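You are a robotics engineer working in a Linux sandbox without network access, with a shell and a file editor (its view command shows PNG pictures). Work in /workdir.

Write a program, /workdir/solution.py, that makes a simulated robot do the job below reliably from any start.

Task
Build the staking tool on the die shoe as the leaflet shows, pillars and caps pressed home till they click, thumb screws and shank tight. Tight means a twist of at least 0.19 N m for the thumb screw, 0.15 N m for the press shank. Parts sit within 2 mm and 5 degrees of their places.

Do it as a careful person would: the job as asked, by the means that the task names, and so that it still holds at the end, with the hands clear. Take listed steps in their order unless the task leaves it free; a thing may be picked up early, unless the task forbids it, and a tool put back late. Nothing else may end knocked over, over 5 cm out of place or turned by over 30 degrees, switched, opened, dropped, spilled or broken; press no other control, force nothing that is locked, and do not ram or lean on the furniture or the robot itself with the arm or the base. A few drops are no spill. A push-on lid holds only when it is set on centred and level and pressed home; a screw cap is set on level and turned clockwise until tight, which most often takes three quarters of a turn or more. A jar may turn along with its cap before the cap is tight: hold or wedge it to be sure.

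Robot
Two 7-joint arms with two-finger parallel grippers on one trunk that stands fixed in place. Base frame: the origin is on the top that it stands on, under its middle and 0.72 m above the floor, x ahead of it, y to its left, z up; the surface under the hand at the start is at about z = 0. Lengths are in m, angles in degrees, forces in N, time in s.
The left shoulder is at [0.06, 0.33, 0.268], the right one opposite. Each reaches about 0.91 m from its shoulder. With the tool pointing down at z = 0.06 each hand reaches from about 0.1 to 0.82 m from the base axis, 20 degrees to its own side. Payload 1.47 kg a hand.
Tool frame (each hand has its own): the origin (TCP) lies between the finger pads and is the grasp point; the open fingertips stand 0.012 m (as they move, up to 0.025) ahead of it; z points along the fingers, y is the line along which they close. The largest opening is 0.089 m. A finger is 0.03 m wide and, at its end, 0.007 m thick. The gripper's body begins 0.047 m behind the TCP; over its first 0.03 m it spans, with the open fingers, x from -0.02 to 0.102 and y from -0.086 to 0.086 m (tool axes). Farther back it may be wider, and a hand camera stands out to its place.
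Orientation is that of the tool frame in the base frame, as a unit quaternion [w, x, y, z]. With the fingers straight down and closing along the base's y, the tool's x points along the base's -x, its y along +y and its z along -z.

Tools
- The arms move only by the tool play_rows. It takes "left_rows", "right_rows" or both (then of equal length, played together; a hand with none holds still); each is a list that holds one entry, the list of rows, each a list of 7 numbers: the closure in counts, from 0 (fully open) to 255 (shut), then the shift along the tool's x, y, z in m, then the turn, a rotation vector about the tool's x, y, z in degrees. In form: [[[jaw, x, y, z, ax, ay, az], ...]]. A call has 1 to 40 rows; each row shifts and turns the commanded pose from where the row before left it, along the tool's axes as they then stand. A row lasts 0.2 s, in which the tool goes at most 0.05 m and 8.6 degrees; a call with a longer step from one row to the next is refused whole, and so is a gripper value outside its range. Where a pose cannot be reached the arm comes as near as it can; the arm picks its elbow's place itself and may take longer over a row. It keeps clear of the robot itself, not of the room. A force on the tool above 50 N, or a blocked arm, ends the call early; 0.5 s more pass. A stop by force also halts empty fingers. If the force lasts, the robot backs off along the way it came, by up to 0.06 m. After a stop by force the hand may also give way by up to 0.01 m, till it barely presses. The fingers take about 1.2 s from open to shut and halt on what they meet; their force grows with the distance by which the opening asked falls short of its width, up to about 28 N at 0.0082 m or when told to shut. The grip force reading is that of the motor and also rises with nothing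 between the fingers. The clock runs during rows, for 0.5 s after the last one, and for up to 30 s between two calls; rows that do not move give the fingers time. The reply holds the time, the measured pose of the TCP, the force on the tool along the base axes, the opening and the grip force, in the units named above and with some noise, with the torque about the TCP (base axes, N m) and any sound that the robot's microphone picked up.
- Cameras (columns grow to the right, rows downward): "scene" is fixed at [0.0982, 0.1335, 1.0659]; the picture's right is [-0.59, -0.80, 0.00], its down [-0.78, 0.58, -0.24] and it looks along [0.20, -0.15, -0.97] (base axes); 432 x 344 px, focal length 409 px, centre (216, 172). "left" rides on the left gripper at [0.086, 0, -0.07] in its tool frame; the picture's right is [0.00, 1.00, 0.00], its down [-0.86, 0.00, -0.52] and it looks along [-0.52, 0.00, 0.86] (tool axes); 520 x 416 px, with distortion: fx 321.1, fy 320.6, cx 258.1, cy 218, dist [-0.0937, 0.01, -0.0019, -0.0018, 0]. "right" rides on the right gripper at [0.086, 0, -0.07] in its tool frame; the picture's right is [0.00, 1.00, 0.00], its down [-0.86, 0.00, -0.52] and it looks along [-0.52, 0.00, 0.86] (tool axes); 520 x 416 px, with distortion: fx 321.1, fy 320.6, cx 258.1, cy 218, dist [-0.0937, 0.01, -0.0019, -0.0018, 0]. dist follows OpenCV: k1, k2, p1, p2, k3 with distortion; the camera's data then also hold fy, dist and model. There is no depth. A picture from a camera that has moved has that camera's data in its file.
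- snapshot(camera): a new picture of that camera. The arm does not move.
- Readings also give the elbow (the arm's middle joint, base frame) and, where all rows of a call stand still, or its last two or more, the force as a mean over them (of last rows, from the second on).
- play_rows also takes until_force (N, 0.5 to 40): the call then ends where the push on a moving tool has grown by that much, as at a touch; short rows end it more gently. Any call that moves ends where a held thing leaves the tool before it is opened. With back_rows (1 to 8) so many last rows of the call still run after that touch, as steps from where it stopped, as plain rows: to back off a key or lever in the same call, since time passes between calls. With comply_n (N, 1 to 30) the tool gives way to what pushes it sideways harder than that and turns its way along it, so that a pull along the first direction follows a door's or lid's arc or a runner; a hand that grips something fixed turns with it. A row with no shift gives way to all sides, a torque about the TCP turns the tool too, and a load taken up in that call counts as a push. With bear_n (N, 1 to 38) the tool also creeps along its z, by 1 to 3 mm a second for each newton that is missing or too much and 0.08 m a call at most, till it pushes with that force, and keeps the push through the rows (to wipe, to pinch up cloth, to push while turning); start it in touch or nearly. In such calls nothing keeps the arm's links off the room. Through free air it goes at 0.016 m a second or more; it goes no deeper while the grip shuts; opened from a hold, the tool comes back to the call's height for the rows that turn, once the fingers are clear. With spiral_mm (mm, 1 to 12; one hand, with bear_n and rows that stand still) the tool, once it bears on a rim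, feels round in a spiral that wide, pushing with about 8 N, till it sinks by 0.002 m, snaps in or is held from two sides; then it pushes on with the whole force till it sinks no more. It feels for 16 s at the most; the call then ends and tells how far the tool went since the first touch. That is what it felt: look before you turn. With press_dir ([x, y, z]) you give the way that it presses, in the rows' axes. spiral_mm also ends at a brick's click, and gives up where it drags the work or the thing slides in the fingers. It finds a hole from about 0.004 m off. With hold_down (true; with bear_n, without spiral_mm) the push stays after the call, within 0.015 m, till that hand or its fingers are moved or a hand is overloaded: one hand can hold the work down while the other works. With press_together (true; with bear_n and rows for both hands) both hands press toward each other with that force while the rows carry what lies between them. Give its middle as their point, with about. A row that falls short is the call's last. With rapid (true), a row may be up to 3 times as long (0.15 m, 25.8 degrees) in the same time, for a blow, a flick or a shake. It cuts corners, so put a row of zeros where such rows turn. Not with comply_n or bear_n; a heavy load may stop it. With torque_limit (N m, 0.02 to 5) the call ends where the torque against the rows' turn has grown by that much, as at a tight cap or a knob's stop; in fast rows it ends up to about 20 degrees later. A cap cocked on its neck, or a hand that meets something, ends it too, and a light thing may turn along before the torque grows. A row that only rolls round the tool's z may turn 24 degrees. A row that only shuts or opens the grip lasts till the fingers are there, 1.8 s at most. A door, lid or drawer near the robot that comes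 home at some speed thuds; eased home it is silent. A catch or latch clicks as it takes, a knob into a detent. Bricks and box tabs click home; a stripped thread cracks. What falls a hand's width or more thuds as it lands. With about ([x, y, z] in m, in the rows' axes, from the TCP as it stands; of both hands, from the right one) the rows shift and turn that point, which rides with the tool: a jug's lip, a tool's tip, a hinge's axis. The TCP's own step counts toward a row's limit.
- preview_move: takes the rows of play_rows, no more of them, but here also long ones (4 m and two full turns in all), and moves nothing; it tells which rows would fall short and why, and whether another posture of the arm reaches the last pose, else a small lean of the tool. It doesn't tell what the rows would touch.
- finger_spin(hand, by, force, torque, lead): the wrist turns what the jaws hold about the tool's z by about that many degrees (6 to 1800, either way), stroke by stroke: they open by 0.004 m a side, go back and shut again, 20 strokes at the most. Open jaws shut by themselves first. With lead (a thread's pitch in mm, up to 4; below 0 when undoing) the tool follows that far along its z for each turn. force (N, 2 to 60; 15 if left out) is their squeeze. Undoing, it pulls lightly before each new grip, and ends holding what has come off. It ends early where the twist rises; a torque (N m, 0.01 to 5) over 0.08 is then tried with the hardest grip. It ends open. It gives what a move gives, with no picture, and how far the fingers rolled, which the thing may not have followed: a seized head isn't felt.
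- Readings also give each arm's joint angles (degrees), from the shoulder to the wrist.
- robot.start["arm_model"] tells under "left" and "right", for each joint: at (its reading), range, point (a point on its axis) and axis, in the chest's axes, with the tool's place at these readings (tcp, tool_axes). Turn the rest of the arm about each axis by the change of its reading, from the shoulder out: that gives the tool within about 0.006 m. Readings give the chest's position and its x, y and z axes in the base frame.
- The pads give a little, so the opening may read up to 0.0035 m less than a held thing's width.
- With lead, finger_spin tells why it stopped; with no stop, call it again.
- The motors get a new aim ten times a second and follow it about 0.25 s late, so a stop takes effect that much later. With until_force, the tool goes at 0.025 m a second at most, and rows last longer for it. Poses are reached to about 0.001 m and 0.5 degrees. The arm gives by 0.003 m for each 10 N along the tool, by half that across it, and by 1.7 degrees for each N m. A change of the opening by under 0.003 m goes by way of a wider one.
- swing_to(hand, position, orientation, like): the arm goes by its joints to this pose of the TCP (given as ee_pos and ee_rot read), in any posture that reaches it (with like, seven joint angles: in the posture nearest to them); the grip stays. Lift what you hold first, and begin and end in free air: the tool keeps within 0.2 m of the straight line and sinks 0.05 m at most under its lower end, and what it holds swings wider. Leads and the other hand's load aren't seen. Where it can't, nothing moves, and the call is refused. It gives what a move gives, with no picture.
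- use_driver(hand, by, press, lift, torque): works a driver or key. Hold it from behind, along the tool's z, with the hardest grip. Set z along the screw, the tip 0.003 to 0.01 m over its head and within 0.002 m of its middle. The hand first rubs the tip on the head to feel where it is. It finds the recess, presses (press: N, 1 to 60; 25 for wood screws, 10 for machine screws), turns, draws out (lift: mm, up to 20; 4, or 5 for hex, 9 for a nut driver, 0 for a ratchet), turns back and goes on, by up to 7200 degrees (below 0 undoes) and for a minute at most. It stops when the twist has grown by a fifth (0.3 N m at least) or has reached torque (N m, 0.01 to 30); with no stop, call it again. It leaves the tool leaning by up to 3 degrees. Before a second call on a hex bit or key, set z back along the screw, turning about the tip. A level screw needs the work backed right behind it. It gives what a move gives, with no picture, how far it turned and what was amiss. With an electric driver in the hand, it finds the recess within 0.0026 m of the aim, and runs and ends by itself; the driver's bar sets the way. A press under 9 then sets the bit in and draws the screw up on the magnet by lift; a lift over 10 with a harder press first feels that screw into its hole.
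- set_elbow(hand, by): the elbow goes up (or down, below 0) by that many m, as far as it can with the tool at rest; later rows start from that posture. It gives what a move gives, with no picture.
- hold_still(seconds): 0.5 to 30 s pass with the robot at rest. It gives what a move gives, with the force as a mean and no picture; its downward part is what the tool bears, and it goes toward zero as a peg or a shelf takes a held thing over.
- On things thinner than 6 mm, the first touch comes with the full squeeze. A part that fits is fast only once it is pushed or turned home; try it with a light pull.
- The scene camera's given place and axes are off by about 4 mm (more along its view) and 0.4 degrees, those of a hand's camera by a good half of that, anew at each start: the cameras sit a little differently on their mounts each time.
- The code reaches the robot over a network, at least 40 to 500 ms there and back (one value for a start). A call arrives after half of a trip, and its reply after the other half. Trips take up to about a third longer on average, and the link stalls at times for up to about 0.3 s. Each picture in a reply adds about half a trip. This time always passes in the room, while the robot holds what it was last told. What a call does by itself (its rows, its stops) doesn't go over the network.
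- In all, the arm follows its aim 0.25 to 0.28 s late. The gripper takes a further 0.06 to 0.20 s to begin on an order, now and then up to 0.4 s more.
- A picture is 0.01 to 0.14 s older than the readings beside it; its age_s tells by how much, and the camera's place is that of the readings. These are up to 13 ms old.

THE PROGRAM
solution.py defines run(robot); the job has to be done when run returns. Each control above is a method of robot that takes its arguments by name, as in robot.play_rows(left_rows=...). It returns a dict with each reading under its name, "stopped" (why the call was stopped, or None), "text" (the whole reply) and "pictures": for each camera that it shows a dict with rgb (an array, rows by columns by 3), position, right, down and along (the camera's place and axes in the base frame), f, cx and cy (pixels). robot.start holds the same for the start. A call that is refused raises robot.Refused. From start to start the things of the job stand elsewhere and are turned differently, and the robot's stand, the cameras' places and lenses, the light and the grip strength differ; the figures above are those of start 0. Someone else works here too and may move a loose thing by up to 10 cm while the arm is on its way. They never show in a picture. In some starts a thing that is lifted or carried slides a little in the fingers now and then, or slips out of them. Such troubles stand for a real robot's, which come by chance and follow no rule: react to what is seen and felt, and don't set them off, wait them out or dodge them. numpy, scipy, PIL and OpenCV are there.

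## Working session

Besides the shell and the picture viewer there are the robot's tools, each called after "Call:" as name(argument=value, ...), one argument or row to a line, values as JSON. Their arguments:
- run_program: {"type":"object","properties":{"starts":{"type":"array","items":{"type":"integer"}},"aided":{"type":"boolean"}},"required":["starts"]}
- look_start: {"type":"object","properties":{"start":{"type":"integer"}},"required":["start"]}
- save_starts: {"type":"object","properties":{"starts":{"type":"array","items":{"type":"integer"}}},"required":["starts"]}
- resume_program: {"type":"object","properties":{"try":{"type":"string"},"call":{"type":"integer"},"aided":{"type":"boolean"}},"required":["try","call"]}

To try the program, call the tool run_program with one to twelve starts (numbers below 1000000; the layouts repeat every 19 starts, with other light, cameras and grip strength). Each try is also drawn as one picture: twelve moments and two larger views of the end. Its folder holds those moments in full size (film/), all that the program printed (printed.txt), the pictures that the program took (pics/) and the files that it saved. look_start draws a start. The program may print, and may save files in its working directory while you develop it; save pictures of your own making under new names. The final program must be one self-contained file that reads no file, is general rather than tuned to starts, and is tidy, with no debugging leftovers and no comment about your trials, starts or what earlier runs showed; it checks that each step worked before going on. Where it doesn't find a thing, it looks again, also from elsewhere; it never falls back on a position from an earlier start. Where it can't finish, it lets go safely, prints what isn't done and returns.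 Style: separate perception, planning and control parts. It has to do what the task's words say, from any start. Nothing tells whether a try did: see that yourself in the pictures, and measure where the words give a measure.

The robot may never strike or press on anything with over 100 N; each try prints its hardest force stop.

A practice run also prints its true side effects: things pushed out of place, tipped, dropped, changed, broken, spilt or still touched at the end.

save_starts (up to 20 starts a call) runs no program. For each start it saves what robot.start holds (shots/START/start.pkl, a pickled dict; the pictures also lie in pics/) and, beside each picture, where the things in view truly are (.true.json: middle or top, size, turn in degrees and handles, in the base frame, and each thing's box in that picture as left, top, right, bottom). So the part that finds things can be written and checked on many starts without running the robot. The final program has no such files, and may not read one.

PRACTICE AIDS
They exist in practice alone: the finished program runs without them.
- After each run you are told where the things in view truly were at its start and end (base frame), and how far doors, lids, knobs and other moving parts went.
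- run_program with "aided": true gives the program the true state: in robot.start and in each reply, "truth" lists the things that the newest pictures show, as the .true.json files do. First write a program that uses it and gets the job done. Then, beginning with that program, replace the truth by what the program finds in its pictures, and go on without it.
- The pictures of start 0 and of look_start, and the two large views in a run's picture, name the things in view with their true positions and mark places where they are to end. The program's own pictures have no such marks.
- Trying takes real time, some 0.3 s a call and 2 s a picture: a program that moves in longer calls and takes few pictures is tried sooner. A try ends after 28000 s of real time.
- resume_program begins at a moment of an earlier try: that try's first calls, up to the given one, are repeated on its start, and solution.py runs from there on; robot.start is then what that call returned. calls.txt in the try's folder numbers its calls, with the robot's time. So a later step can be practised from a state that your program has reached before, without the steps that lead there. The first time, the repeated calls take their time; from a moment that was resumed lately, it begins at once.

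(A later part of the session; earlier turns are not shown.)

```bash
cd /workdir; cat dev/src/10_shapes.py; cat dev/src/15_body.py
```

```text
# ==================================================================================================
# Perception: the shapes of the things
# ==================================================================================================

MAT, BLACK, STEEL, GOLD, YELLOW, RED, BLUE, WOOD, PAPER, MOTLEY = range(10)

STEEL_WEIGHT = 77000

Skin = namedtuple("Skin", "points normals areas colours")
Edges = namedtuple("Edges", "points spans")


class Solid:
    """A convex body of one colour."""

    def __init__(self, corners, colour=MOTLEY):
        self.corners, self.colour = corners, colour
        self.planes = np.unique(ConvexHull(corners).equations.round(6), axis=0)

    def depth_of(self, points):
        """How far inside it each point lies."""
        return -(points @ self.planes[:, :3].T + self.planes[:, 3]).max(axis=1)

    def cloud(self, spacing):
        """Points on its surface, about this far apart."""
        low, high = self.corners.min(axis=0), self.corners.max(axis=0)
        steps = [np.linspace(a, b, 2 + int((b - a) / spacing)) for a, b in zip(low, high)]
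        points = np.stack(np.meshgrid(*steps), axis=-1).reshape(-1, 3)
        heights = points @ self.planes[:, :3].T + self.planes[:, 3]
        points = points - heights.max(axis=1)[:, None] * self.planes[heights.argmax(axis=1), :3]
        return points[(np.abs(heights.max(axis=1)) < 0.6 * spacing) & (self.depth_of(points) > -MM)]


class Shape:
    """A rigid shape about its middle, with z up as it stands in the finished tool.

    skin and edges are the samples by which pictures are judged, solids serve to draw it, and cloud to
    keep clear of it. flank is what a finger can press on along y, as rows of (x, z, half width).
    rests are the ways in which it can lie on a flat surface, and twins the turns that leave it alike.
    """

    outlined = True

    def __init__(self, name, solids, skin, edges, cloud, flank, volumes, rests, reversible):
        self.name, self.solids, self.cloud, self.flank, self.rests = name, solids, cloud, flank, rests
        self.twins = np.array([np.eye(4), turn(Z, 180)] + [turn(X, 180), turn(Y, 180)] * reversible)
        self.weight = STEEL_WEIGHT * volumes.sum()
        self.balance = np.average(flank[:, :2], axis=0, weights=volumes)
        self.skin = Skin(*(np.array(column) for column in zip(*skin)))
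        self.edges = Edges(*(np.array(column) for column in zip(*edges)))
        self.colours = np.unique(self.skin.colours)
        hull = ConvexHull(np.vstack([solid.corners for solid in solids]).round(4))
        self.corners, self.mean_area = hull.points[hull.vertices], hull.area / 4
        self.size = np.ptp(self.corners, axis=0)
        self.radius = np.linalg.norm(self.corners, axis=1).max()

    def side_rests(self):
        """The rests on its side that it can be tipped into about its y axis."""
        return [rest for rest in self.rests if abs(rest[2, 0]) > 0.9][:1]

    def depth_below(self, frames):
        """How far the shape's lowest point lies under its middle."""
        return -(frames[..., 2, :3] @ self.corners.T).min(axis=-1)


class Turned(Shape):
    """A body of revolution, from its profile: (radius, height, colour of the next stretch).

    Its samples are laid out for an eye on the +x side; it is spun so as to face each camera.
    """

    SIGHT_STEP = 5

    def __init__(self, name, profile, rests, reversible=False):
        outline = np.array([corner[:2] for corner in profile], float) * MM
        outline[:, 1] -= outline[:, 1].max() / 2
        spacing = np.sqrt(outline[:, 0].max() * np.ptp(outline[:, 1])) / 4.5
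        solids, skin, edges, cloud, flank = [], [], [], [], []
        for (r0, z0), (r1, z1), (_, _, tint) in zip(outline, outline[1:], profile):
            length = np.hypot(r1 - r0, z1 - z0)
            outward, upward = (z1 - z0) / length, (r0 - r1) / length
            step = spacing if abs(outward) > 0.5 else min(spacing, max(r0, r1) / 2.5)
            for part in midpoints(length, step):
                r, z = r0 + part * (r1 - r0), z0 + part * (z1 - z0)
                spokes = ring(1, 0, max(8, round(2 * np.pi * r / step)))
                area = 2 * np.pi * r * length / len(midpoints(length, step)) / len(spokes)
                skin += [(r * spoke + z * Z, outward * spoke + upward * Z, area, tint)
                         for spoke in spokes if outward * spoke[0] > -0.1 or abs(upward) > 0.3]
            for part in np.linspace(0, 1, 2 + int(length / (4 * MM))):
                r = r0 + part * (r1 - r0)
                cloud.append(ring(r, z0 + part * (z1 - z0), 4 + int(r / MM)))
            if z1 > z0:
                solids.append(Solid(np.vstack([ring(r0, z0), ring(r1, z1)]), tint))
                flank += [(0, z0 + part * (z1 - z0), r0 + part * (r1 - r0)) for part in midpoints(z1 - z0, MM)]
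            if z1 - z0 > 3 * MM:
                parts = midpoints(length, spacing * 0.8)
                edges += [((0, side * (r0 + part * (r1 - r0)), z0 + part * (z1 - z0)),
                           np.array([0, side * (r1 - r0), z1 - z0]) / len(parts))
                          for part in parts for side in (-1, 1)]
        for r, z in np.unique(outline[outline[:, 0] > 0], axis=0):
            spokes = ring(1, 0, 16)
            edges += [(r * spoke + z * Z, np.cross(Z, spoke) * r * np.pi / 8) for spoke in spokes]
        flank = np.array(flank)
        super().__init__(name, solids, skin, edges, np.vstack(cloud), flank, np.pi * flank[:, 2] ** 2 * MM,
                         [turn(Y, tilt) for tilt in rests], reversible)
        self.skin_sights = self._sights(outline, self.skin.points)
        self.edge_sights = self._sights(outline, self.edges.points)

    def _sights(self, outline, points):
        """For each point and each bearing in the xz plane: does the body leave the view free?"""
        cell, middle = 0.1 * MM, 1000
        body = np.zeros((2 * middle, middle), np.uint8)
        cv2.fillPoly(body, [np.round(outline / cell + [0, middle]).astype(np.int32)], 1)
        body = cv2.erode(body, np.ones((7, 7), np.uint8))
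        bearings = np.radians(np.arange(-180, 181, self.SIGHT_STEP))
        ways = np.c_[np.cos(bearings), 0 * bearings, np.sin(bearings)]
        free = np.ones((len(points), len(ways)), bool)
        for distance in np.geomspace(1 * MM, 50 * MM, 24):
            probes = (points[:, None] + distance * ways) / cell
            free &= body[(probes[..., 2] + middle).astype(int),
                         np.hypot(probes[..., 0], probes[..., 1]).astype(int)] == 0
        return free

    def yaws(self, rest):
        """The turns about the vertical in which to look for it."""
        return np.arange(0, 360, 360 if abs(rest[2, 2]) > 0.99 else 18)

    def face(self, frames, eye):
        """The frames to use for this eye, and which skin and edge samples it can see in them."""
        local = np.einsum("nji,nj->ni", frames[:, :3, :3], eye - origin(frames))
        aside = np.hypot(local[:, 0], local[:, 1])

        def seen(points, sights):
            bearing = np.degrees(np.arctan2(local[:, 2:] - points[:, 2], aside[:, None] - points[:, 0]))
            return sights[np.arange(len(points)), ((bearing + 180) / self.SIGHT_STEP + 0.5).astype(int)]

        spun = frames @ turn(Z, np.degrees(np.arctan2(local[:, 1], local[:, 0])))
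        return spun, seen(self.skin.points, self.skin_sights), seen(self.edges.points, self.edge_sights)


class Block(Shape):
    """A cuboid with round marks, (x, y, diameter, colour), on its top and bottom faces."""

    fineness = 4

    def __init__(self, name, size, colour, rests, top=(), bottom=(), prop=(), reversible=False):
        half = np.array(size) * MM / 2
        spacing = np.sqrt(half[0] * half[1]) / self.fineness
        solids = [Solid(np.vstack([box_corners(*np.outer(half, [-1, 1])), *np.multiply(prop, MM)]), colour)]
        skin, edges, borders = [], [], []
        for a, side in itertools.product(range(3), (-1, 1)):
            b, c = (a + 1) % 3, (a + 2) % 3
            normal, across, along = side * np.eye(3)[a], np.eye(3)[b], np.eye(3)[c]
            marks = {1: top, -1: bottom}[side] if a == 2 else ()
            points = self._grid(half, normal, b, c, spacing)
            skin += [(point, normal, 4 * half[b] * half[c] / len(points), colour) for point in points
                     if all(np.hypot(*(point[:2] / MM - mark[:2])) > mark[2] / 2 + 1 for mark in marks)]
            parts = midpoints(2 * half[c], spacing * 0.7)
            for brink, part in itertools.product((-across, across), parts):
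                edges.append(((normal + brink + (2 * part - 1) * along) * half, 2 * half * along / len(parts)))
                borders.append((normal, brink))
            for number, (x, y, diameter, tint) in enumerate(marks):
                centre, r = np.array([x * MM, y * MM, side * half[2]]), diameter * MM / 2
                proud = side * (number + 1) * 0.02 * MM
                solids.append(Solid(centre + np.vstack([ring(r, 0), ring(r, proud)]), tint))
                if tint not in (colour, MOTLEY):
                    skin += [(centre + spot, normal, np.pi * r * r / 2, tint) for spot in ring(r * 0.83 if r > 5 * MM else r / 3, 0, 6)]
                for spoke in ring(1, 0, 12):
                    edges.append((centre + r * spoke, np.cross(Z, spoke) * r * np.pi / 6))
                    borders.append((normal, normal))
        flank = self._grid(half, Y, 0, 2, 2 * MM)[:, [0, 2, 1]]
        super().__init__(name, solids, skin, edges, solids[0].cloud(max(4 * MM, spacing / 5)), flank,
                         np.full(len(flank), 8 * half.prod() / len(flank)), rests, reversible)
        self.borders = np.array(borders)

    @staticmethod
    def _grid(half, normal, b, c, spacing):
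        steps = [midpoints(2 * half[k], spacing) for k in (b, c)]
        points = np.tile(normal, (len(steps[0]) * len(steps[1]), 1))
        points[:, [b, c]] = 2 * np.array(list(itertools.product(*steps))) - 1
        return points * half

    def yaws(self, rest):
        return np.arange(0, 180, 7.5)

    def face(self, frames, eye):
        local = np.einsum("nji,nj->ni", frames[:, :3, :3], eye - origin(frames))
        rays = local[:, None] - self.edges.points
        facing = np.einsum("nek,ejk->nej", rays, self.borders).max(axis=2) > 0
        return frames, np.ones((len(frames), len(self.skin.points)), bool), facing


class Easel(Block):
    """A board that leans back on a prop and faces the robot. It is told by its colour and the mat at its foot."""

    outlined, fineness = False, 12

    def __init__(self, name, width, length, lean, footprint):
        rest = turn(X, lean)
        foot, back, up = -length / 2 * Y, rest[1, :3], rest[2, :3]
        super().__init__(name, (width, length, 2), PAPER, [rest],
                         prop=[foot + footprint * back + side * width / 2 * X for side in (-1, 1)])
        apron = [((foot - ahead * back + along * width * X) * MM, up, self.mean_area / 240, MAT)
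                 for ahead in (3, 7, 12, 18) for along in midpoints(16, 1) - 0.5]
        self.skin = Skin(*(np.concatenate([own, extra]) for own, extra in zip(self.skin, zip(*apron))))

    def yaws(self, rest):
        return np.arange(-110, -69, 10)


def holes(diameter, colour, *spots):
    return [(x, y, diameter, colour) for x, y in spots]


def pair(offset):
    return (-offset, 0), (offset, 0)


FLAT = [np.eye(4)]
ANY_FACE = [np.eye(4), turn(X, 180), turn(X, 90), turn(Y, 90)]

DOWEL = Turned("dowel pin", [(0, 0, STEEL), (3, 0, STEEL), (4, 1.5, STEEL), (4, 28.5, STEEL),
                             (3, 30, STEEL), (0, 30, STEEL)], (0, 90), reversible=True)
POST = Turned("stop post", [(0, 0, STEEL), (6, 0, STEEL), (6, 41, YELLOW), (7.5, 41, YELLOW),
                            (7.5, 58, YELLOW), (0, 58, YELLOW)], (0, 88, 180))
PILLAR = Turned("guide pillar", [(0, 0, STEEL), (6.5, 0, STEEL), (8, 2.5, STEEL), (8, 89.5, STEEL),
                                 (6.5, 92, STEEL), (0, 92, STEEL)], (0, 90), reversible=True)
SPRING = Turned("die spring", [(8.5, 0, BLUE), (12.7, 0, BLUE), (12.7, 48, BLUE), (8.5, 48, BLUE),
                               (8.5, 0, BLUE)], (0, 90), reversible=True)
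PUNCH = Turned("staking punch", [(0, 0, STEEL), (1.5, 0, STEEL), (3, 5, STEEL), (3, 35, BLACK),
                                 (5, 35, BLACK), (5, 44, BLACK), (0, 44, BLACK)], (0, 86, 180))
SCREW = Turned("thumb screw", [(0, 0, STEEL), (3, 0, STEEL), (3, 21, GOLD), (6, 21, GOLD), (6, 29, GOLD),
                               (12, 29, GOLD), (12, 39, GOLD), (0, 39, GOLD)], (0, 72, 90, 180))
SHANK = Turned("press shank", [(0, 0, STEEL), (5, 0, STEEL), (5, 7, STEEL), (12.5, 7, STEEL),
                               (12.5, 11, STEEL), (10, 11, STEEL), (10, 38, STEEL), (12, 38, STEEL),
                               (12, 55, STEEL), (0, 55, STEEL)], (0, 90, 180))
CAP = Turned("pillar cap", [(0, 11, BLACK), (8, 11, BLACK), (8, 0, BLACK), (12, 0, BLACK),
                            (12, 15, BLACK), (0, 15, BLACK)], (0, 90, 180))

ANVIL_HOLES = holes(8.4, BLACK, *pair(23))
ANVIL = Block("anvil block", (68, 40, 16), BLACK, ANY_FACE,
              top=ANVIL_HOLES + holes(7.6, STEEL, *pair(7)), bottom=ANVIL_HOLES)
PLATE_HOLES = holes(24, GOLD, *pair(72)) + holes(16.6, MOTLEY, *pair(72)) + holes(6.4, MOTLEY, *pair(33), *pair(7))
PLATE = Block("punch plate", (176, 44, 12), STEEL, FLAT, top=PLATE_HOLES, bottom=PLATE_HOLES, reversible=True)
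BACKING_HOLES = holes(7, MOTLEY, *pair(33))
BACKING = Block("backing plate", (96, 44, 16), RED, ANY_FACE,
                top=BACKING_HOLES + holes(10.5, MOTLEY, (0, 0)),
                bottom=BACKING_HOLES + holes(12, MOTLEY, *pair(9)))

SHOE = Block("die shoe", (190, 90, 20), STEEL, FLAT,
             top=holes(12, MOTLEY, *pair(23)) + holes(16, MOTLEY, *pair(47)) + holes(20, MOTLEY, *pair(72))
             + holes(11, MOTLEY, *itertools.product((-85, 85), (-35, 35))))
RACK = Block("rack", (225, 160, 20), WOOD, [np.eye(4), turn(Z, 180)],
             top=holes(16.6, MOTLEY, (-85, 55), (-35, 55)) + holes(12.6, MOTLEY, (20, 55), (70, 55))
             + holes(8.6, MOTLEY, (-85, 0), (-42, 0)) + holes(10.6, MOTLEY, (85, 0))
             + holes(6.6, MOTLEY, (0, 0), (42, 0), (20, -55), (80, -55))
             + holes(7, MOTLEY, *itertools.product((-105, 105), (-73, 73))))
LEAFLET = Easel("leaflet", width=420, length=303, lean=61, footprint=193)


@dataclass(eq=False)
class Thing:
    """A shape at a pose."""
    shape: Shape
    frame: np.ndarray

    @property
    def position(self):
        return origin(self.frame)

    @property
    def axis(self):
        return self.frame[:3, 2]

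    def cloud(self):
        return transform(self.frame, self.shape.cloud)

    def bounds(self):
        corners = transform(self.frame, self.shape.corners)
        return np.array([corners.min(axis=0), corners.max(axis=0)])

    def overlaps(self, other):
        """Whether a good share of it lies inside the other thing."""
        points = transform(inverse(other.frame) @ self.frame, 0.8 * self.shape.cloud)
        return np.mean(np.max([solid.depth_of(points) for solid in other.shape.solids], axis=0) > 0) > 0.2


# ==================================================================================================
# The robot's own shape
# ==================================================================================================

DOWN = pose(np.diag([-1.0, 1, -1]))
FULL_OPENING = 0.089
CAMERA_IN_TOOL = pose(np.array([[0, 1, 0], [-0.855, 0, -0.5187], [-0.5187, 0, 0.855]]).T, [0.086, 0, -0.07])


def tip_reach(opening):
    """How far the fingertips stand ahead of the TCP; the linkage carries them forward as they shut."""
    return np.sqrt(0.055 ** 2 - (0.0355 - (FULL_OPENING - opening) / 2) ** 2) - 0.030


def hand_boxes(opening):
    """The hand as boxes in the tool frame, rows of (low corner, high corner), from the fingertips back.

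    The hand is alike on both sides of its xz plane, so one finger stands for both.
    """
    inner, tip = opening / 2 / MM, tip_reach(opening) / MM
    return np.array([((-15, inner, tip - 12), (15, inner + 7, tip)),
                     ((-15, inner, tip - 38), (15, inner + 11, tip - 12)),
                     ((-16, inner, tip - 56), (16, inner + 19, tip - 38)),
                     ((-18, -inner, -80), (18, min(inner + 54, 87), tip - 54)),
                     ((-22, -56, -80), (36, 56, -47)), ((-40, -56, -160), (42, 56, -77)),
                     ((70, -17, -105), (116, 17, -62)), ((36, -17, -135), (100, 17, -95))]) * MM


def hand_corners(boxes):
    """The corners of each box, and of its mirror image."""
    corners = np.array([box_corners(*box.T) for box in boxes])
    return np.concatenate([corners, corners * [1, -1, 1]])


def trunk_solids(shoulders):
    """The columns under the shoulders, and the foot and bracket of the post between them."""
    columns = [np.vstack([ring(0.069, 0), ring(0.069, shoulder[2] + 0.05)]) + shoulder * [1, 1, 0]
               for shoulder in shoulders]
    post = [np.vstack([ring(0.058, 0), ring(0.058, 0.06)]), box_corners((-0.1, 0.065), (-0.028, 0.028), (0.06, 0.105))]
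    return [Solid(corners) for corners in columns + post]


class Chain:
    """The kinematics of one arm, for many postures at once. Joint angles are in radians."""

    LINK_RADII = np.array([0.075, 0.07, 0.055, 0.05])
    AGILITY = np.array([1, 1, 0.35, 1, 1, 1, 1])

    def __init__(self, start, side):
        model, chest = start["arm_model"][side], np.array(start["chest position"])
        self.reference, self.limits = np.radians(model["at"]), np.radians(model["range"])
        self.pivots, self.axes = np.array(model["point"]) + chest, unit(np.array(model["axis"]))
        self.tool = pose(np.array(model["tool_axes"]).T, np.array(model["tcp"]) + chest)
        self.shoulder = self.pivots[1]
        self.crosses = np.cross(np.eye(3), self.axes[:, None])

    def forward(self, postures):
        """The tool's frames, and the joints' pivots and axes."""
        angles = (postures - self.reference)[..., None, None]
        turns = np.eye(3) + np.sin(angles) * self.crosses + (1 - np.cos(angles)) * (self.crosses @ self.crosses)
        moves = pose(turns, self.pivots - (turns @ self.pivots[..., None])[..., 0])
        frames = np.stack(list(itertools.accumulate(np.moveaxis(moves, -3, 0), np.matmul)), axis=-3)
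        pivots = (frames[..., :3, :3] @ self.pivots[..., None])[..., 0] + origin(frames)
        return frames[..., -1, :, :] @ self.tool, pivots, (frames[..., :3, :3] @ self.axes[..., None])[..., 0]

    def upright(self, frames):
        """Elbow-up postures that face the frames, from which to solve for them."""
        heading = transform(frames, -0.25 * Z[None])[:, 0] - self.shoulder
        postures = np.tile([0, 0, 0, 2, 0, 1.14, 0], (len(frames), 1))
        postures[:, 0] = np.arctan2(heading[:, 1], heading[:, 0]) * np.sign(self.axes[0, 2])
        tools, _, axes = self.forward(postures)
        error = Rotation.from_matrix(frames[:, :3, :3] @ np.swapaxes(tools[:, :3, :3], 1, 2)).as_quat(canonical=True)
        postures[:, 6] = 2 * np.arctan2((error[:, :3] * axes[:, 6]).sum(axis=1), error[:, 3])
        return postures

    def solve(self, frames, postures):
        """Postures near the given ones that bring the tool to the frames, and whether they do."""
        for _ in range(30):
            tools, pivots, axes = self.forward(postures)
            turns = Rotation.from_matrix(frames[:, :3, :3] @ np.swapaxes(tools[:, :3, :3], 1, 2)).as_rotvec()
            misses = np.c_[origin(frames) - origin(tools), 0.3 * turns]
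            if np.abs(misses).max() < 0.2 * MM:
                break
            slopes = np.dstack([np.cross(axes, origin(tools)[:, None] - pivots), 0.3 * axes]) * self.AGILITY[:, None]
            normal = np.swapaxes(slopes, 1, 2) @ slopes + 1e-4 * np.eye(6)
            steps = (slopes @ np.linalg.solve(normal, misses[..., None]))[..., 0] * self.AGILITY
            postures = postures + steps / np.maximum(1, np.abs(steps).max(axis=1, keepdims=True) / 0.25)
        return (postures + np.pi) % (2 * np.pi) - np.pi, np.abs(misses).max(axis=1) < MM

    def spine(self, postures):
        """Points along the arm from the shoulder to the back of the hand, joined by its links."""
        tool, pivots, _ = self.forward(postures)
        back = transform(tool, np.array([[0, 0, -0.26], [0, 0, -0.16]]))
        return np.concatenate([pivots[..., [1, 3, 5], :], back], axis=-2)

    def links(self, posture):
        """The arm as solids."""
        ball = np.vstack([np.eye(3), -np.eye(3), unit(box_corners(*[(-1, 1)] * 3))])
        spine = self.spine(posture)
        return [Solid(np.vstack([a + radius * ball, b + radius * ball]))
                for a, b, radius in zip(spine, spine[1:], self.LINK_RADII)]
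```

```bash
cd /workdir; cat dev/src/20_vision.py
```

```text
# ==================================================================================================
# Perception: cameras and pictures
# ==================================================================================================

WIDTH, HEIGHT, FOCAL = 572, 464, 320.0
PRINCIPAL = np.array([WIDTH - 1, HEIGHT - 1]) / 2
MAT_COLOUR = np.array([49.0, 100.0, 79.0])

# Ranges of red/green, blue/green and green relative to the mat, in a picture balanced on the mat.
COLOUR_RANGES = {
    MAT: [((0.38, 0.64), (0.74, 0.86), (0.45, 1.5))],
    BLACK: [((0.85, 1.08), (0.92, 1.10), (0.05, 0.88)), ((0.45, 1.0), (0.75, 1.05), (0.05, 0.34))],
    STEEL: [((0.86, 1.05), (0.91, 1.04), (0.80, 4.0))],
    GOLD: [((0.68, 1.36), (0.14, 0.55), (0.40, 4.0))],
    YELLOW: [((1.05, 1.30), (0.12, 0.38), (0.75, 4.0))],
    RED: [((1.40, 3.60), (0.68, 1.02), (0.12, 1.6))],
    BLUE: [((0.30, 0.85), (1.25, 2.80), (0.08, 1.5))],
    WOOD: [((0.97, 1.16), (0.67, 0.81), (0.45, 3.0))],
    PAPER: [((0.95, 1.08), (0.88, 1.03), (1.10, 4.0))],
}
DARK_FLOOR = 6.0
COLOUR_LOW, COLOUR_STEP, COLOUR_BINS = np.array([-1.4, -2.0, -2.6]), np.array([0.04, 0.04, 0.2]), (72, 76, 21)


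def colour_table():
    """For each named colour and each colour code: how well they agree, from 0 to 1."""
    codes = np.indices(COLOUR_BINS).reshape(3, -1).T
    values = COLOUR_LOW + (codes + 0.5) * COLOUR_STEP

    def within(ranges):
        low, high = np.log(ranges).T
        beyond = np.maximum(0, np.maximum(low - values, values - high)) / [0.08, 0.06, 0.22]
        return np.exp(-0.5 * (beyond ** 2).sum(axis=1))

    table = [np.max([within(ranges) for ranges in COLOUR_RANGES[colour]], axis=0) for colour in range(MOTLEY)]
    return np.array(table + [1 - within(COLOUR_RANGES[MAT][0])], np.float32)


AGREEMENT = colour_table()


class Camera:
    """A hand camera: its lens, its colour balance, the error of its mount and that of its arm."""

    def __init__(self, picture):
        lens = np.array([[picture["f"], 0, picture["cx"]], [0, picture["fy"], picture["cy"]], [0, 0, 1]])
        ideal = np.array([[FOCAL, 0, PRINCIPAL[0]], [0, FOCAL, PRINCIPAL[1]], [0, 0, 1]])
        self.maps = cv2.initUndistortRectifyMap(lens, np.array(picture["dist"]), None, ideal,
                                                (WIDTH, HEIGHT), cv2.CV_32FC1)
        rows, columns = picture["rgb"].shape[:2]
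        u, v = (part[::2, ::2] for part in self.maps)
        self.blind = (u < 3) | (u > columns - 4) | (v < 3) | (v > rows - 4)
        self.mount, self.bias = np.eye(4), np.zeros(3)
        self.mat_colours = []

    def balance(self, rgb):
        """Gains that bring the mat, as this camera has seen it so far, to its standard colour."""
        pixels = rgb[::4, ::4].reshape(-1, 3).astype(float)
        red, green, blue = pixels.T
        mat = pixels[(green > 30) & (red < 0.72 * green) & (blue < 0.98 * green) & (blue > 0.55 * green)]
        if len(mat) > 0.1 * len(pixels):
            self.mat_colours.append(np.median(mat, axis=0))
        return MAT_COLOUR / np.median(self.mat_colours or [MAT_COLOUR], axis=0)


class View:
    """One picture, with maps of its colours and edges and a drawing of what is known to be in it."""

    RAYS = np.dstack([(np.indices((HEIGHT, WIDTH))[::-1, ::2, ::2].transpose(1, 2, 0) + 0.5 - PRINCIPAL) / FOCAL,
                      np.ones((HEIGHT // 2, WIDTH // 2))]).astype(np.float32)

    def __init__(self, picture, camera, robot_solids):
        self.camera, self.robot_solids = camera, robot_solids
        axes = np.column_stack([picture["right"], picture["down"], picture["along"]])
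        self.nominal = pose(Rotation.from_matrix(axes).as_matrix(), picture["position"])
        self.image = cv2.remap(picture["rgb"], *camera.maps, cv2.INTER_CUBIC, borderMode=cv2.BORDER_REPLICATE)
        self.gains = camera.balance(picture["rgb"]).astype(np.float32)
        balanced = cv2.GaussianBlur(np.minimum(self.image * self.gains, 255 * self.gains.min()), (0, 0), 0.7)
        self.codes = self._colour_codes(balanced)
        self.edges = self._edge_map(balanced)
        self.depth = self.expected = None

    @staticmethod
    def _colour_codes(balanced):
        red, green, blue = cv2.split(np.log(balanced + DARK_FLOOR))
        mat = np.log(MAT_COLOUR + DARK_FLOOR)
        values = (red - green, blue - green, green - mat[1])
        bins = [np.clip((value - low) / step, 0, count - 1).astype(np.int32)
                for value, low, step, count in zip(values, COLOUR_LOW, COLOUR_STEP, COLOUR_BINS)]
        return np.ravel_multi_index(bins, COLOUR_BINS).astype(np.int32)

    @staticmethod
    def _edge_map(balanced):
        """Thin edges of like strength, as cosine and sine of twice the angle of their normals."""
        tones = cv2.GaussianBlur(np.sqrt(balanced + DARK_FLOOR), (0, 0), 0.6)
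        dx, dy = (cv2.Sobel(tones, cv2.CV_32F, *order, scale=1 / 8) for order in ((1, 0), (0, 1)))
        channels = np.ones((1, 3), np.float32)
        cosine, sine = cv2.transform(dx * dx - dy * dy, channels), cv2.transform(2 * dx * dy, channels)
        power = cv2.magnitude(cosine, sine)
        scale = 127 / (cv2.dilate(power, np.ones((5, 5), np.uint8)) + 0.03)
        return cv2.merge([cosine * scale, sine * scale]).astype(np.int8)

    @property
    def frame(self):
        return shift(self.camera.bias) @ self.nominal @ self.camera.mount

    @staticmethod
    def pixels(points):
        """Where points given in the camera's frame appear."""
        return FOCAL * points[..., :2] / np.maximum(points[..., 2:], 0.01) + PRINCIPAL

    def project(self, points):
        local = transform(inverse(self.frame), points)
        return self.pixels(local), local[..., 2]

    def look_up(self, points, tolerance):
        """Pixel indices of points in the camera's frame, and whether nothing known hides them."""
        spots = self.pixels(points) + 0.5
        columns = np.clip(spots[..., 0], 0, WIDTH - 1).astype(np.intp)
        rows = np.clip(spots[..., 1], 0, HEIGHT - 1).astype(np.intp)
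        coarse = (rows >> 1) * (WIDTH // 2) + (columns >> 1)
        free = (points[..., 2] < self.depth.take(coarse) + tolerance) & (points[..., 2] > 0.03)
        return rows * WIDTH + columns, coarse, free

    def draw(self, things):
        """Draws the robot and these things afresh as what the picture is expected to show."""
        self.depth = np.full(self.camera.blind.shape, 9, np.float32)
        self.expected = np.full(self.camera.blind.shape, MAT, np.uint8)
        for solid in self.robot_solids:
            self._draw_solid(solid, np.eye(4))
        self.depth = cv2.erode(self.depth, np.ones((3, 3), np.uint8))
        self.expected[self.depth < 9] = MOTLEY
        self.depth[self.camera.blind] = -1
        self.depth[[0, -1]] = self.depth[:, [0, -1]] = -1
        for thing in things:
            self.add(thing)

    def add(self, thing):
        for solid in thing.shape.solids:
            self._draw_solid(solid, thing.frame)

    def _draw_solid(self, solid, frame):
        placed = inverse(self.frame) @ frame
        corners = transform(placed, solid.corners)
        if corners[:, 2].max() < 0.02:
            return
        spots = np.clip(self.pixels(corners) / 2, 0, [WIDTH // 2, HEIGHT // 2])
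        (left, top), (right, bottom) = spots.min(axis=0).astype(int), np.ceil(spots.max(axis=0)).astype(int)
        if left == right or top == bottom:
            return
        window = np.s_[top:bottom + 1, left:right + 1]
        normals = solid.planes[:, :3] @ placed[:3, :3].T
        gaps = (normals @ origin(placed) - solid.planes[:, 3]).astype(np.float32)
        slopes = np.tensordot(normals.astype(np.float32), self.RAYS[window], (1, 2))
        crossings = gaps[:, None, None] / np.where(slopes == 0, np.float32(1e-9), slopes)
        enter = np.where(slopes < 0, crossings, -9).max(axis=0)
        leave = np.where(slopes >= 0, crossings, 9).min(axis=0)
        hit = (enter > 0.02) & (enter < leave) & (enter < self.depth[window])
        self.depth[window][hit], self.expected[window][hit] = enter[hit], solid.colour

    def unexplained(self, colour):
        """Half-size map of how much better a colour suits each pixel than what is expected there."""
        codes = self.codes[::2, ::2]
        return (AGREEMENT[colour].take(codes) - AGREEMENT[self.expected, codes]) * (self.depth > 0)


class Grid:
    """Square cells over a region of the table, which is given by its low and high corner."""

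    def __init__(self, region, cell):
        self.low, self.cell = np.array(region[0]), cell
        self.size = tuple(int(length / cell) + 1 for length in np.subtract(region[1], region[0]))

    def points(self, cells, height):
        return np.c_[self.low + cells * self.cell, np.full(len(cells), height)]

    def gather(self, views, maps, height):
        """The sum of the views' half-size maps over each cell at a height, and how many see it."""
        total, number = np.zeros((2, *self.size), np.float32)
        rows, columns = (np.arange(count, dtype=np.float32) for count in self.size)
        lens = np.array([[FOCAL / 2, 0, PRINCIPAL[0] / 2], [0, FOCAL / 2, PRINCIPAL[1] / 2], [0, 0, 1]])
        cells = np.array([[0, self.cell, self.low[0]], [self.cell, 0, self.low[1]], [0, 0, height], [0, 0, 1]])
        for view, values in zip(views, maps):
            plane = (lens @ inverse(view.frame)[:3] @ cells).astype(np.float32)
            shown, limit = (cv2.warpPerspective(image, plane, self.size[::-1], flags=cv2.WARP_INVERSE_MAP)
                            for image in (values, view.depth))
            depth = np.add.outer(plane[2, 1] * rows + plane[2, 2], plane[2, 0] * columns)
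            seen = (depth > 0.03) & (depth < limit + 4 * MM)
            total += shown * seen
            number += seen
        return total, number


# ==================================================================================================
# Perception: fitting shapes to pictures
# ==================================================================================================

Fit = namedtuple("Fit", "frame merit quality")

ON_SURFACE = np.diag([1.0, 1, 0, 0, 0, 1])
UP_AND_DOWN = np.diag([0.2, 0.2, 1, 0, 0, 0])
ANY_WAY = np.eye(6)
COMPASS = ring(1, 0, 12)[:, :2].astype(np.float32)


def evidence(shape, frames, views):
    """How much the views speak for the shape at each frame, and how much of it they could see.

    Colours count where they differ from what would be seen without it, edges where they run as its
    own do. Steel that mirrors the table has no colour of its own. A full view counts about 1.
    """
    support, cover = np.zeros((2, len(frames)))
    for view in views:
        spots, depths = view.project(origin(frames))
        margin = FOCAL * shape.radius / np.maximum(depths, 0.01)
        near = (np.abs(spots - PRINCIPAL) < PRINCIPAL + margin[:, None]).all(axis=1) & (depths > 0)
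        if not near.any():
            continue
        camera = inverse(view.frame)
        spun, skin_seen, edges_seen = shape.face(frames[near], origin(view.frame))
        placed = (camera @ spun).astype(np.float32)
        rotations = np.swapaxes(placed[:, :3, :3], 1, 2)
        cues = [_skin_evidence(shape, view, placed, rotations, skin_seen, camera[:3, 2])]
        if shape.outlined:
            cues.append(_edge_evidence(shape, view, placed, rotations, edges_seen))
            support[near] -= _overflow(shape, view, placed)
        for gain, weight in cues:
            support[near] += (gain * weight).sum(axis=1) / len(cues)
            cover[near] += weight.sum(axis=1) / len(cues)
    return support, cover


def _skin_evidence(shape, view, placed, rotations, seen, up):
    skin = shape.skin
    points = transform(placed, skin.points.astype(np.float32))
    normals = skin.normals.astype(np.float32) @ rotations
    toward = -points / np.sqrt(np.einsum("nmk,nmk->nm", points, points))[..., None]
    facing = np.einsum("nmk,nmk->nm", normals, toward)
    mirrors_table = (skin.colours == STEEL) & (2 * facing * (normals @ up) - toward @ up < 0.2)
    fine, coarse, free = view.look_up(points, 2 * MM)
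    codes = view.codes.take(fine)
    own, other = AGREEMENT[skin.colours, codes], AGREEMENT[view.expected.take(coarse), codes]
    weight = np.maximum(facing, 0) * (seen & free & ~mirrors_table) * (skin.areas / shape.mean_area)
    return own * (2 - other) - 1, weight


def _overflow(shape, view, placed):
    """The share of the shape's outline beyond which one of its colours goes on unexplained."""
    corners = transform(placed, shape.corners.astype(np.float32))
    rim = np.take_along_axis(corners, (view.pixels(corners) @ COMPASS.T).argmax(axis=1)[..., None], axis=1)
    rim[..., :2] += COMPASS * (1 * MM + 3.5 * rim[..., 2:] / FOCAL)
    sides = np.roll(rim, -1, axis=1) - rim
    fine, coarse, free = view.look_up(rim + np.multiply.outer([0.125, 0.375, 0.625, 0.875], sides), 2 * MM)
    codes = view.codes.take(fine)
    own = np.max([AGREEMENT[colour].take(codes) for colour in shape.colours], axis=0)
    strange = np.maximum(own - AGREEMENT[view.expected.take(coarse), codes], 0) * free
    lengths = np.linalg.norm(sides[..., :2], axis=2)
    return (strange.mean(axis=0) * lengths).sum(axis=1) / lengths.sum(axis=1)


def _edge_samples(shape, placed, rotations):
    """The edge samples in the camera's frame, and their spans across the line of sight."""
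    points = transform(placed, shape.edges.points.astype(np.float32))
    spans = shape.edges.spans.astype(np.float32) @ rotations
    return points, spans[..., :2] - points[..., :2] * (spans[..., 2:] / np.maximum(points[..., 2:], 0.01))


def _edge_evidence(shape, view, placed, rotations, seen):
    points, spans = _edge_samples(shape, placed, rotations)
    fine, _, free = view.look_up(points, 2 * MM)
    du, dv = spans[..., 0], spans[..., 1]
    length = np.hypot(du, dv) + 1e-9
    edges = view.edges.reshape(-1, 2).take(fine, axis=0)
    match = (edges[..., 0] * (dv * dv - du * du) - edges[..., 1] * (2 * du * dv)) / (127 * length * length)
    return 2 * np.maximum(match, 0) - 0.35, length * (seen & free) / (6 * np.sqrt(shape.mean_area))


def climb(shape, frames, views, freedom, reach, rng, tries=14):
    """Improves each frame by random steps that shrink from the given reach to a millimetre."""
    lever = np.repeat([1, 1.2 / shape.radius], 3)
    support = evidence(shape, frames, views)[0]
    for size in np.geomspace(reach, 1 * MM, np.linalg.matrix_rank(freedom) + 1):
        steps = rng.normal(size=(len(frames), tries, 6)) * rng.uniform(size=(len(frames), tries, 6)) ** 1.5
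        trials = nudge(frames[:, None], (steps @ freedom.T) * lever * 1.3 * size)
        scores = evidence(shape, trials.reshape(-1, 4, 4), views)[0].reshape(len(frames), tries)
        best = np.arange(len(frames)), scores.argmax(axis=1)
        frames = np.where((scores[best] > support)[:, None, None], trials[best], frames)
        support = np.maximum(scores[best], support)
    return frames


def edge_equations(shape, frame, view, reach, tolerance=2 * MM):
    """Matches the shape's edges with the picture's, up to reach pixels off.

    Returns weighted linear equations for a nudge of the shape and for a change of the camera's mount
    and bias, and the misses in pixels that they are to make good.
    """
    camera = view.frame
    spun, _, seen = shape.face(frame[None], origin(camera))
    placed = inverse(camera) @ spun
    points, spans = (array[0] for array in _edge_samples(shape, placed, np.swapaxes(placed[:, :3, :3], 1, 2)))
    keep = seen[0] & view.look_up(points, tolerance)[2]
    points, spans = points[keep], spans[keep]
    if not len(points):
        return np.zeros((0, 6)), np.zeros((0, 9)), np.zeros(0)
    normals = unit(spans[:, ::-1] * [-1, 1])
    offsets = np.arange(-reach - 1.5, reach + 1.6, 0.5)
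    spots = (view.pixels(points)[:, None] + offsets[:, None] * normals[:, None]).astype(np.float32)
    along = (normals[:, None, ::-1] * [-1, 1]).astype(np.float32)
    lines = sum(cv2.remap(view.image, spots + step * along, None, cv2.INTER_CUBIC) * view.gains for step in (-1, 0, 1))
    slopes = np.linalg.norm(lines[:, 4:] + lines[:, 3:-1] - lines[:, 1:-3] - lines[:, :-4], axis=2) / 9
    before, middle, after = slopes[:, :-2], slopes[:, 1:-1], slopes[:, 2:]
    offsets = offsets[3:-3]
    appeal = np.sqrt(middle) * ((middle >= before) & (middle > after)) / (1 + (1.5 * offsets / reach) ** 2)
    best = np.arange(len(points)), appeal.argmax(axis=1)
    bend = np.minimum(before[best] - 2 * middle[best] + after[best], -1e-6)
    misses = offsets[best[1]] + np.clip(0.25 * (before[best] - after[best]) / bend, -0.25, 0.25)
    extent = FOCAL * np.linalg.norm(spans, axis=1) / points[:, 2]
    weights = (appeal[best] > 0) * middle[best] ** 2 / (middle[best] ** 2 + 16) * np.minimum(extent / 8, 1)
    weights = np.sqrt(weights) / (1 + (2.5 * misses / reach) ** 2)
    pulls = FOCAL * np.c_[normals, -(normals * points[:, :2]).sum(axis=1) / points[:, 2]] / points[:, 2:]
    turns = np.cross(points - origin(placed[0]), pulls)
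    for_shape = np.c_[pulls @ camera[:3, :3].T, turns @ camera[:3, :3].T]
    for_camera = -np.c_[pulls, np.cross(points, pulls), for_shape[:, :3]]
    return for_shape * weights[:, None], for_camera * weights[:, None], misses * weights


def refine(shape, frame, views, freedom, doubt=3 * MM):
    """Settles a frame that is nearly right on the edges in the views, and rates it."""
    spread = freedom * np.repeat([doubt, doubt / shape.radius], 3)[:, None]
    moved = np.zeros(6)
    for reach in (4, 3, 2, 2, 1.5):
        equations = [edge_equations(shape, nudge(frame, spread @ moved), view, reach) for view in views]
        slopes = np.vstack([equation[0] for equation in equations]) @ spread
        misses = np.concatenate([equation[2] for equation in equations])
        moved = moved + np.linalg.solve(slopes.T @ slopes + np.eye(6), slopes.T @ misses - moved)
    return rate(shape, nudge(frame, spread @ moved), views)


def rate(shape, frame, views):
    support, cover = (value[0] for value in evidence(shape, frame[None], views))
    return Fit(frame, support - 0.15 * cover, support / (cover + 0.1))


def sweep(shape, rest, lift, grid, plan):
    """For each cell of the grid, the best frame of the shape resting there, and a rough score.

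    The score sets what is seen of the shape from above against the margin around it.
    plan(colour, layer) gives the unexplained colour of each cell, so many cells above the table.
    """
    laid = shift(Z * (lift + shape.depth_below(rest))) @ rest
    spun, seen, _ = shape.face(laid[None], Z)
    points, upward = transform(spun[0], shape.skin.points), shape.skin.normals @ spun[0, 2, :3]
    top = seen[0] & (upward > 0.45) & (shape.skin.colours != MAT)
    points, weights = points[top], (upward * shape.skin.areas)[top]
    layers = np.c_[shape.skin.colours[top], np.round((points[:, 2].max() - points[:, 2]) / (4 * grid.cell))]
    outline = transform(laid, shape.corners)[:, :2]
    rim = outline[(outline @ COMPASS.T).argmax(axis=0)] + COMPASS * (2 * MM + grid.cell)
    sides = np.roll(rim, -1, axis=0) - rim
    margin = (rim + np.multiply.outer(midpoints(6, 1), sides)).reshape(-1, 2)
    lengths = np.tile(np.linalg.norm(sides, axis=1), 6)
    beside = layers[cKDTree(points[:, :2]).query(margin)[1]]
    lengths *= 1.3 * shape.outlined / lengths.sum()
    terms = []
    for layer in np.unique(layers, axis=0):
        inside, outside = (layers == layer).all(axis=1), (beside == layer).all(axis=1)
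        if weights[inside].sum() > 0.05 * weights.sum():
            terms.append((plan(int(layer[0]), round(points[inside, 2].mean() / grid.cell)),
                          np.vstack([points[inside, :2], margin[outside]]),
                          np.r_[weights[inside] / weights.sum(), -lengths[outside]]))
    yaws = shape.yaws(rest)
    half = int(np.linalg.norm(margin, axis=1).max() / grid.cell) + 2
    scores = np.zeros((len(yaws), *grid.size), np.float32)
    for (score, spin), (colours, spots, shares) in itertools.product(zip(scores, turn(Z, yaws)), terms):
        kernel = np.zeros((2 * half + 1, 2 * half + 1), np.float32)
        np.add.at(kernel, tuple(np.round(spots @ spin[:2, :2].T / grid.cell).astype(int).T + half), shares)
        score += cv2.filter2D(colours, -1, kernel, borderType=cv2.BORDER_CONSTANT)
    best = scores.max(axis=0)
    peaks = np.nonzero((best > 0.05) & (best == cv2.dilate(best, np.ones((5, 5), np.uint8))))
    return shift(grid.points(np.transpose(peaks), 0)) @ turn(Z, yaws[scores[:, *peaks].argmax(axis=0)]) @ laid, best[peaks]


def distinct(shape, frames, support, count):
    """The best supported frames that are not much alike."""
    marks = transform(frames, np.array([Z if isinstance(shape, Turned) else X + Y, np.zeros(3)]) * shape.radius)
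    chosen, left = [], support > 0
    while left.any() and len(chosen) < count:
        chosen.append(np.where(left, support, -np.inf).argmax())
        left &= np.linalg.norm(marks - marks[chosen[-1]], axis=2).max(axis=1) > 0.6 * shape.radius
    return frames[chosen]


def search(shape, views, surfaces, rests, freedom, count, rng):
    """Fits of the shape to what is unexplained on some surfaces, (region, height) each. Best first."""
    cell = np.clip(shape.radius / 14, 2 * MM, 8 * MM)
    maps = {colour: [view.unexplained(colour) for view in views] for colour in shape.colours}
    found = []
    for region, lift in surfaces:
        grid = Grid(region, cell)

        @functools.cache
        def plan(colour, layer):
            total, number = grid.gather(views, maps[colour], layer * cell)
            return np.maximum(total / (number + 0.3), 0)

        found += [sweep(shape, rest, lift, grid, plan) for rest in rests]
    frames = distinct(shape, *map(np.concatenate, zip(*found)), 20 + 10 * count)
    for keep, reach in ((4 + 3 * count, 2 * cell), (2 + 2 * count, cell)):
        if len(frames):
            frames = distinct(shape, frames, 9 + evidence(shape, frames, views)[0], keep)
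            frames = climb(shape, frames, views, freedom, reach, rng)
    return sorted((refine(shape, frame, views, freedom) for frame in frames), key=lambda fit: -fit.merit)


def calibrate(things, views, rng):
    """Adjusts the cameras' errors and the places of things on the table until all edges agree."""
    cameras = list(dict.fromkeys(view.camera for view in views))
    first = 9 * len(cameras)
    stiffness = np.tile(np.repeat([3 * MM, np.radians(0.3), 0.5 * MM], 3), len(cameras)) ** -2
    sightings = [(view, entry) for view, entry in itertools.product(views, enumerate(things))
                 if evidence(entry[1].shape, entry[1].frame[None], [view])[1] > 0.3]
    for leap, reach in ((6 * MM, 4), (3 * MM, 3), (0, 3), (0, 3), (0, 2), (0, 2), (0, 1.5), (0, 1.5)):
        errors = np.concatenate([np.r_[twist_between(np.eye(4), camera.mount), camera.bias] for camera in cameras])
        normal = np.diag(np.r_[stiffness, np.ones(3 * len(things))])
        wanted = np.r_[-stiffness * errors, np.zeros(3 * len(things))]
        for view, (number, thing) in sightings:
            frame = climb(thing.shape, thing.frame[None], [view], ON_SURFACE, leap, rng, 30)[0] if leap else thing.frame
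            for_shape, for_camera, misses = edge_equations(thing.shape, frame, view, reach)
            misses = misses + for_shape @ twist_between(thing.frame, frame)
            slopes = np.c_[for_camera, for_shape[:, [0, 1, 5]]]
            unknowns = np.r_[9 * cameras.index(view.camera) + np.arange(9), first + 3 * number + np.arange(3)]
            normal[np.ix_(unknowns, unknowns)] += slopes.T @ slopes
            wanted[unknowns] += slopes.T @ misses
        steps = np.linalg.solve(normal, wanted)
        for camera, step in zip(cameras, steps[:first].reshape(-1, 9)):
            camera.mount, camera.bias = camera.mount @ nudge(np.eye(4), step[:6]), camera.bias + step[6:]
        for thing, (dx, dy, spin) in zip(things, steps[first:].reshape(-1, 3)):
            thing.frame = nudge(thing.frame, np.array([dx, dy, 0, 0, 0, spin]))
```

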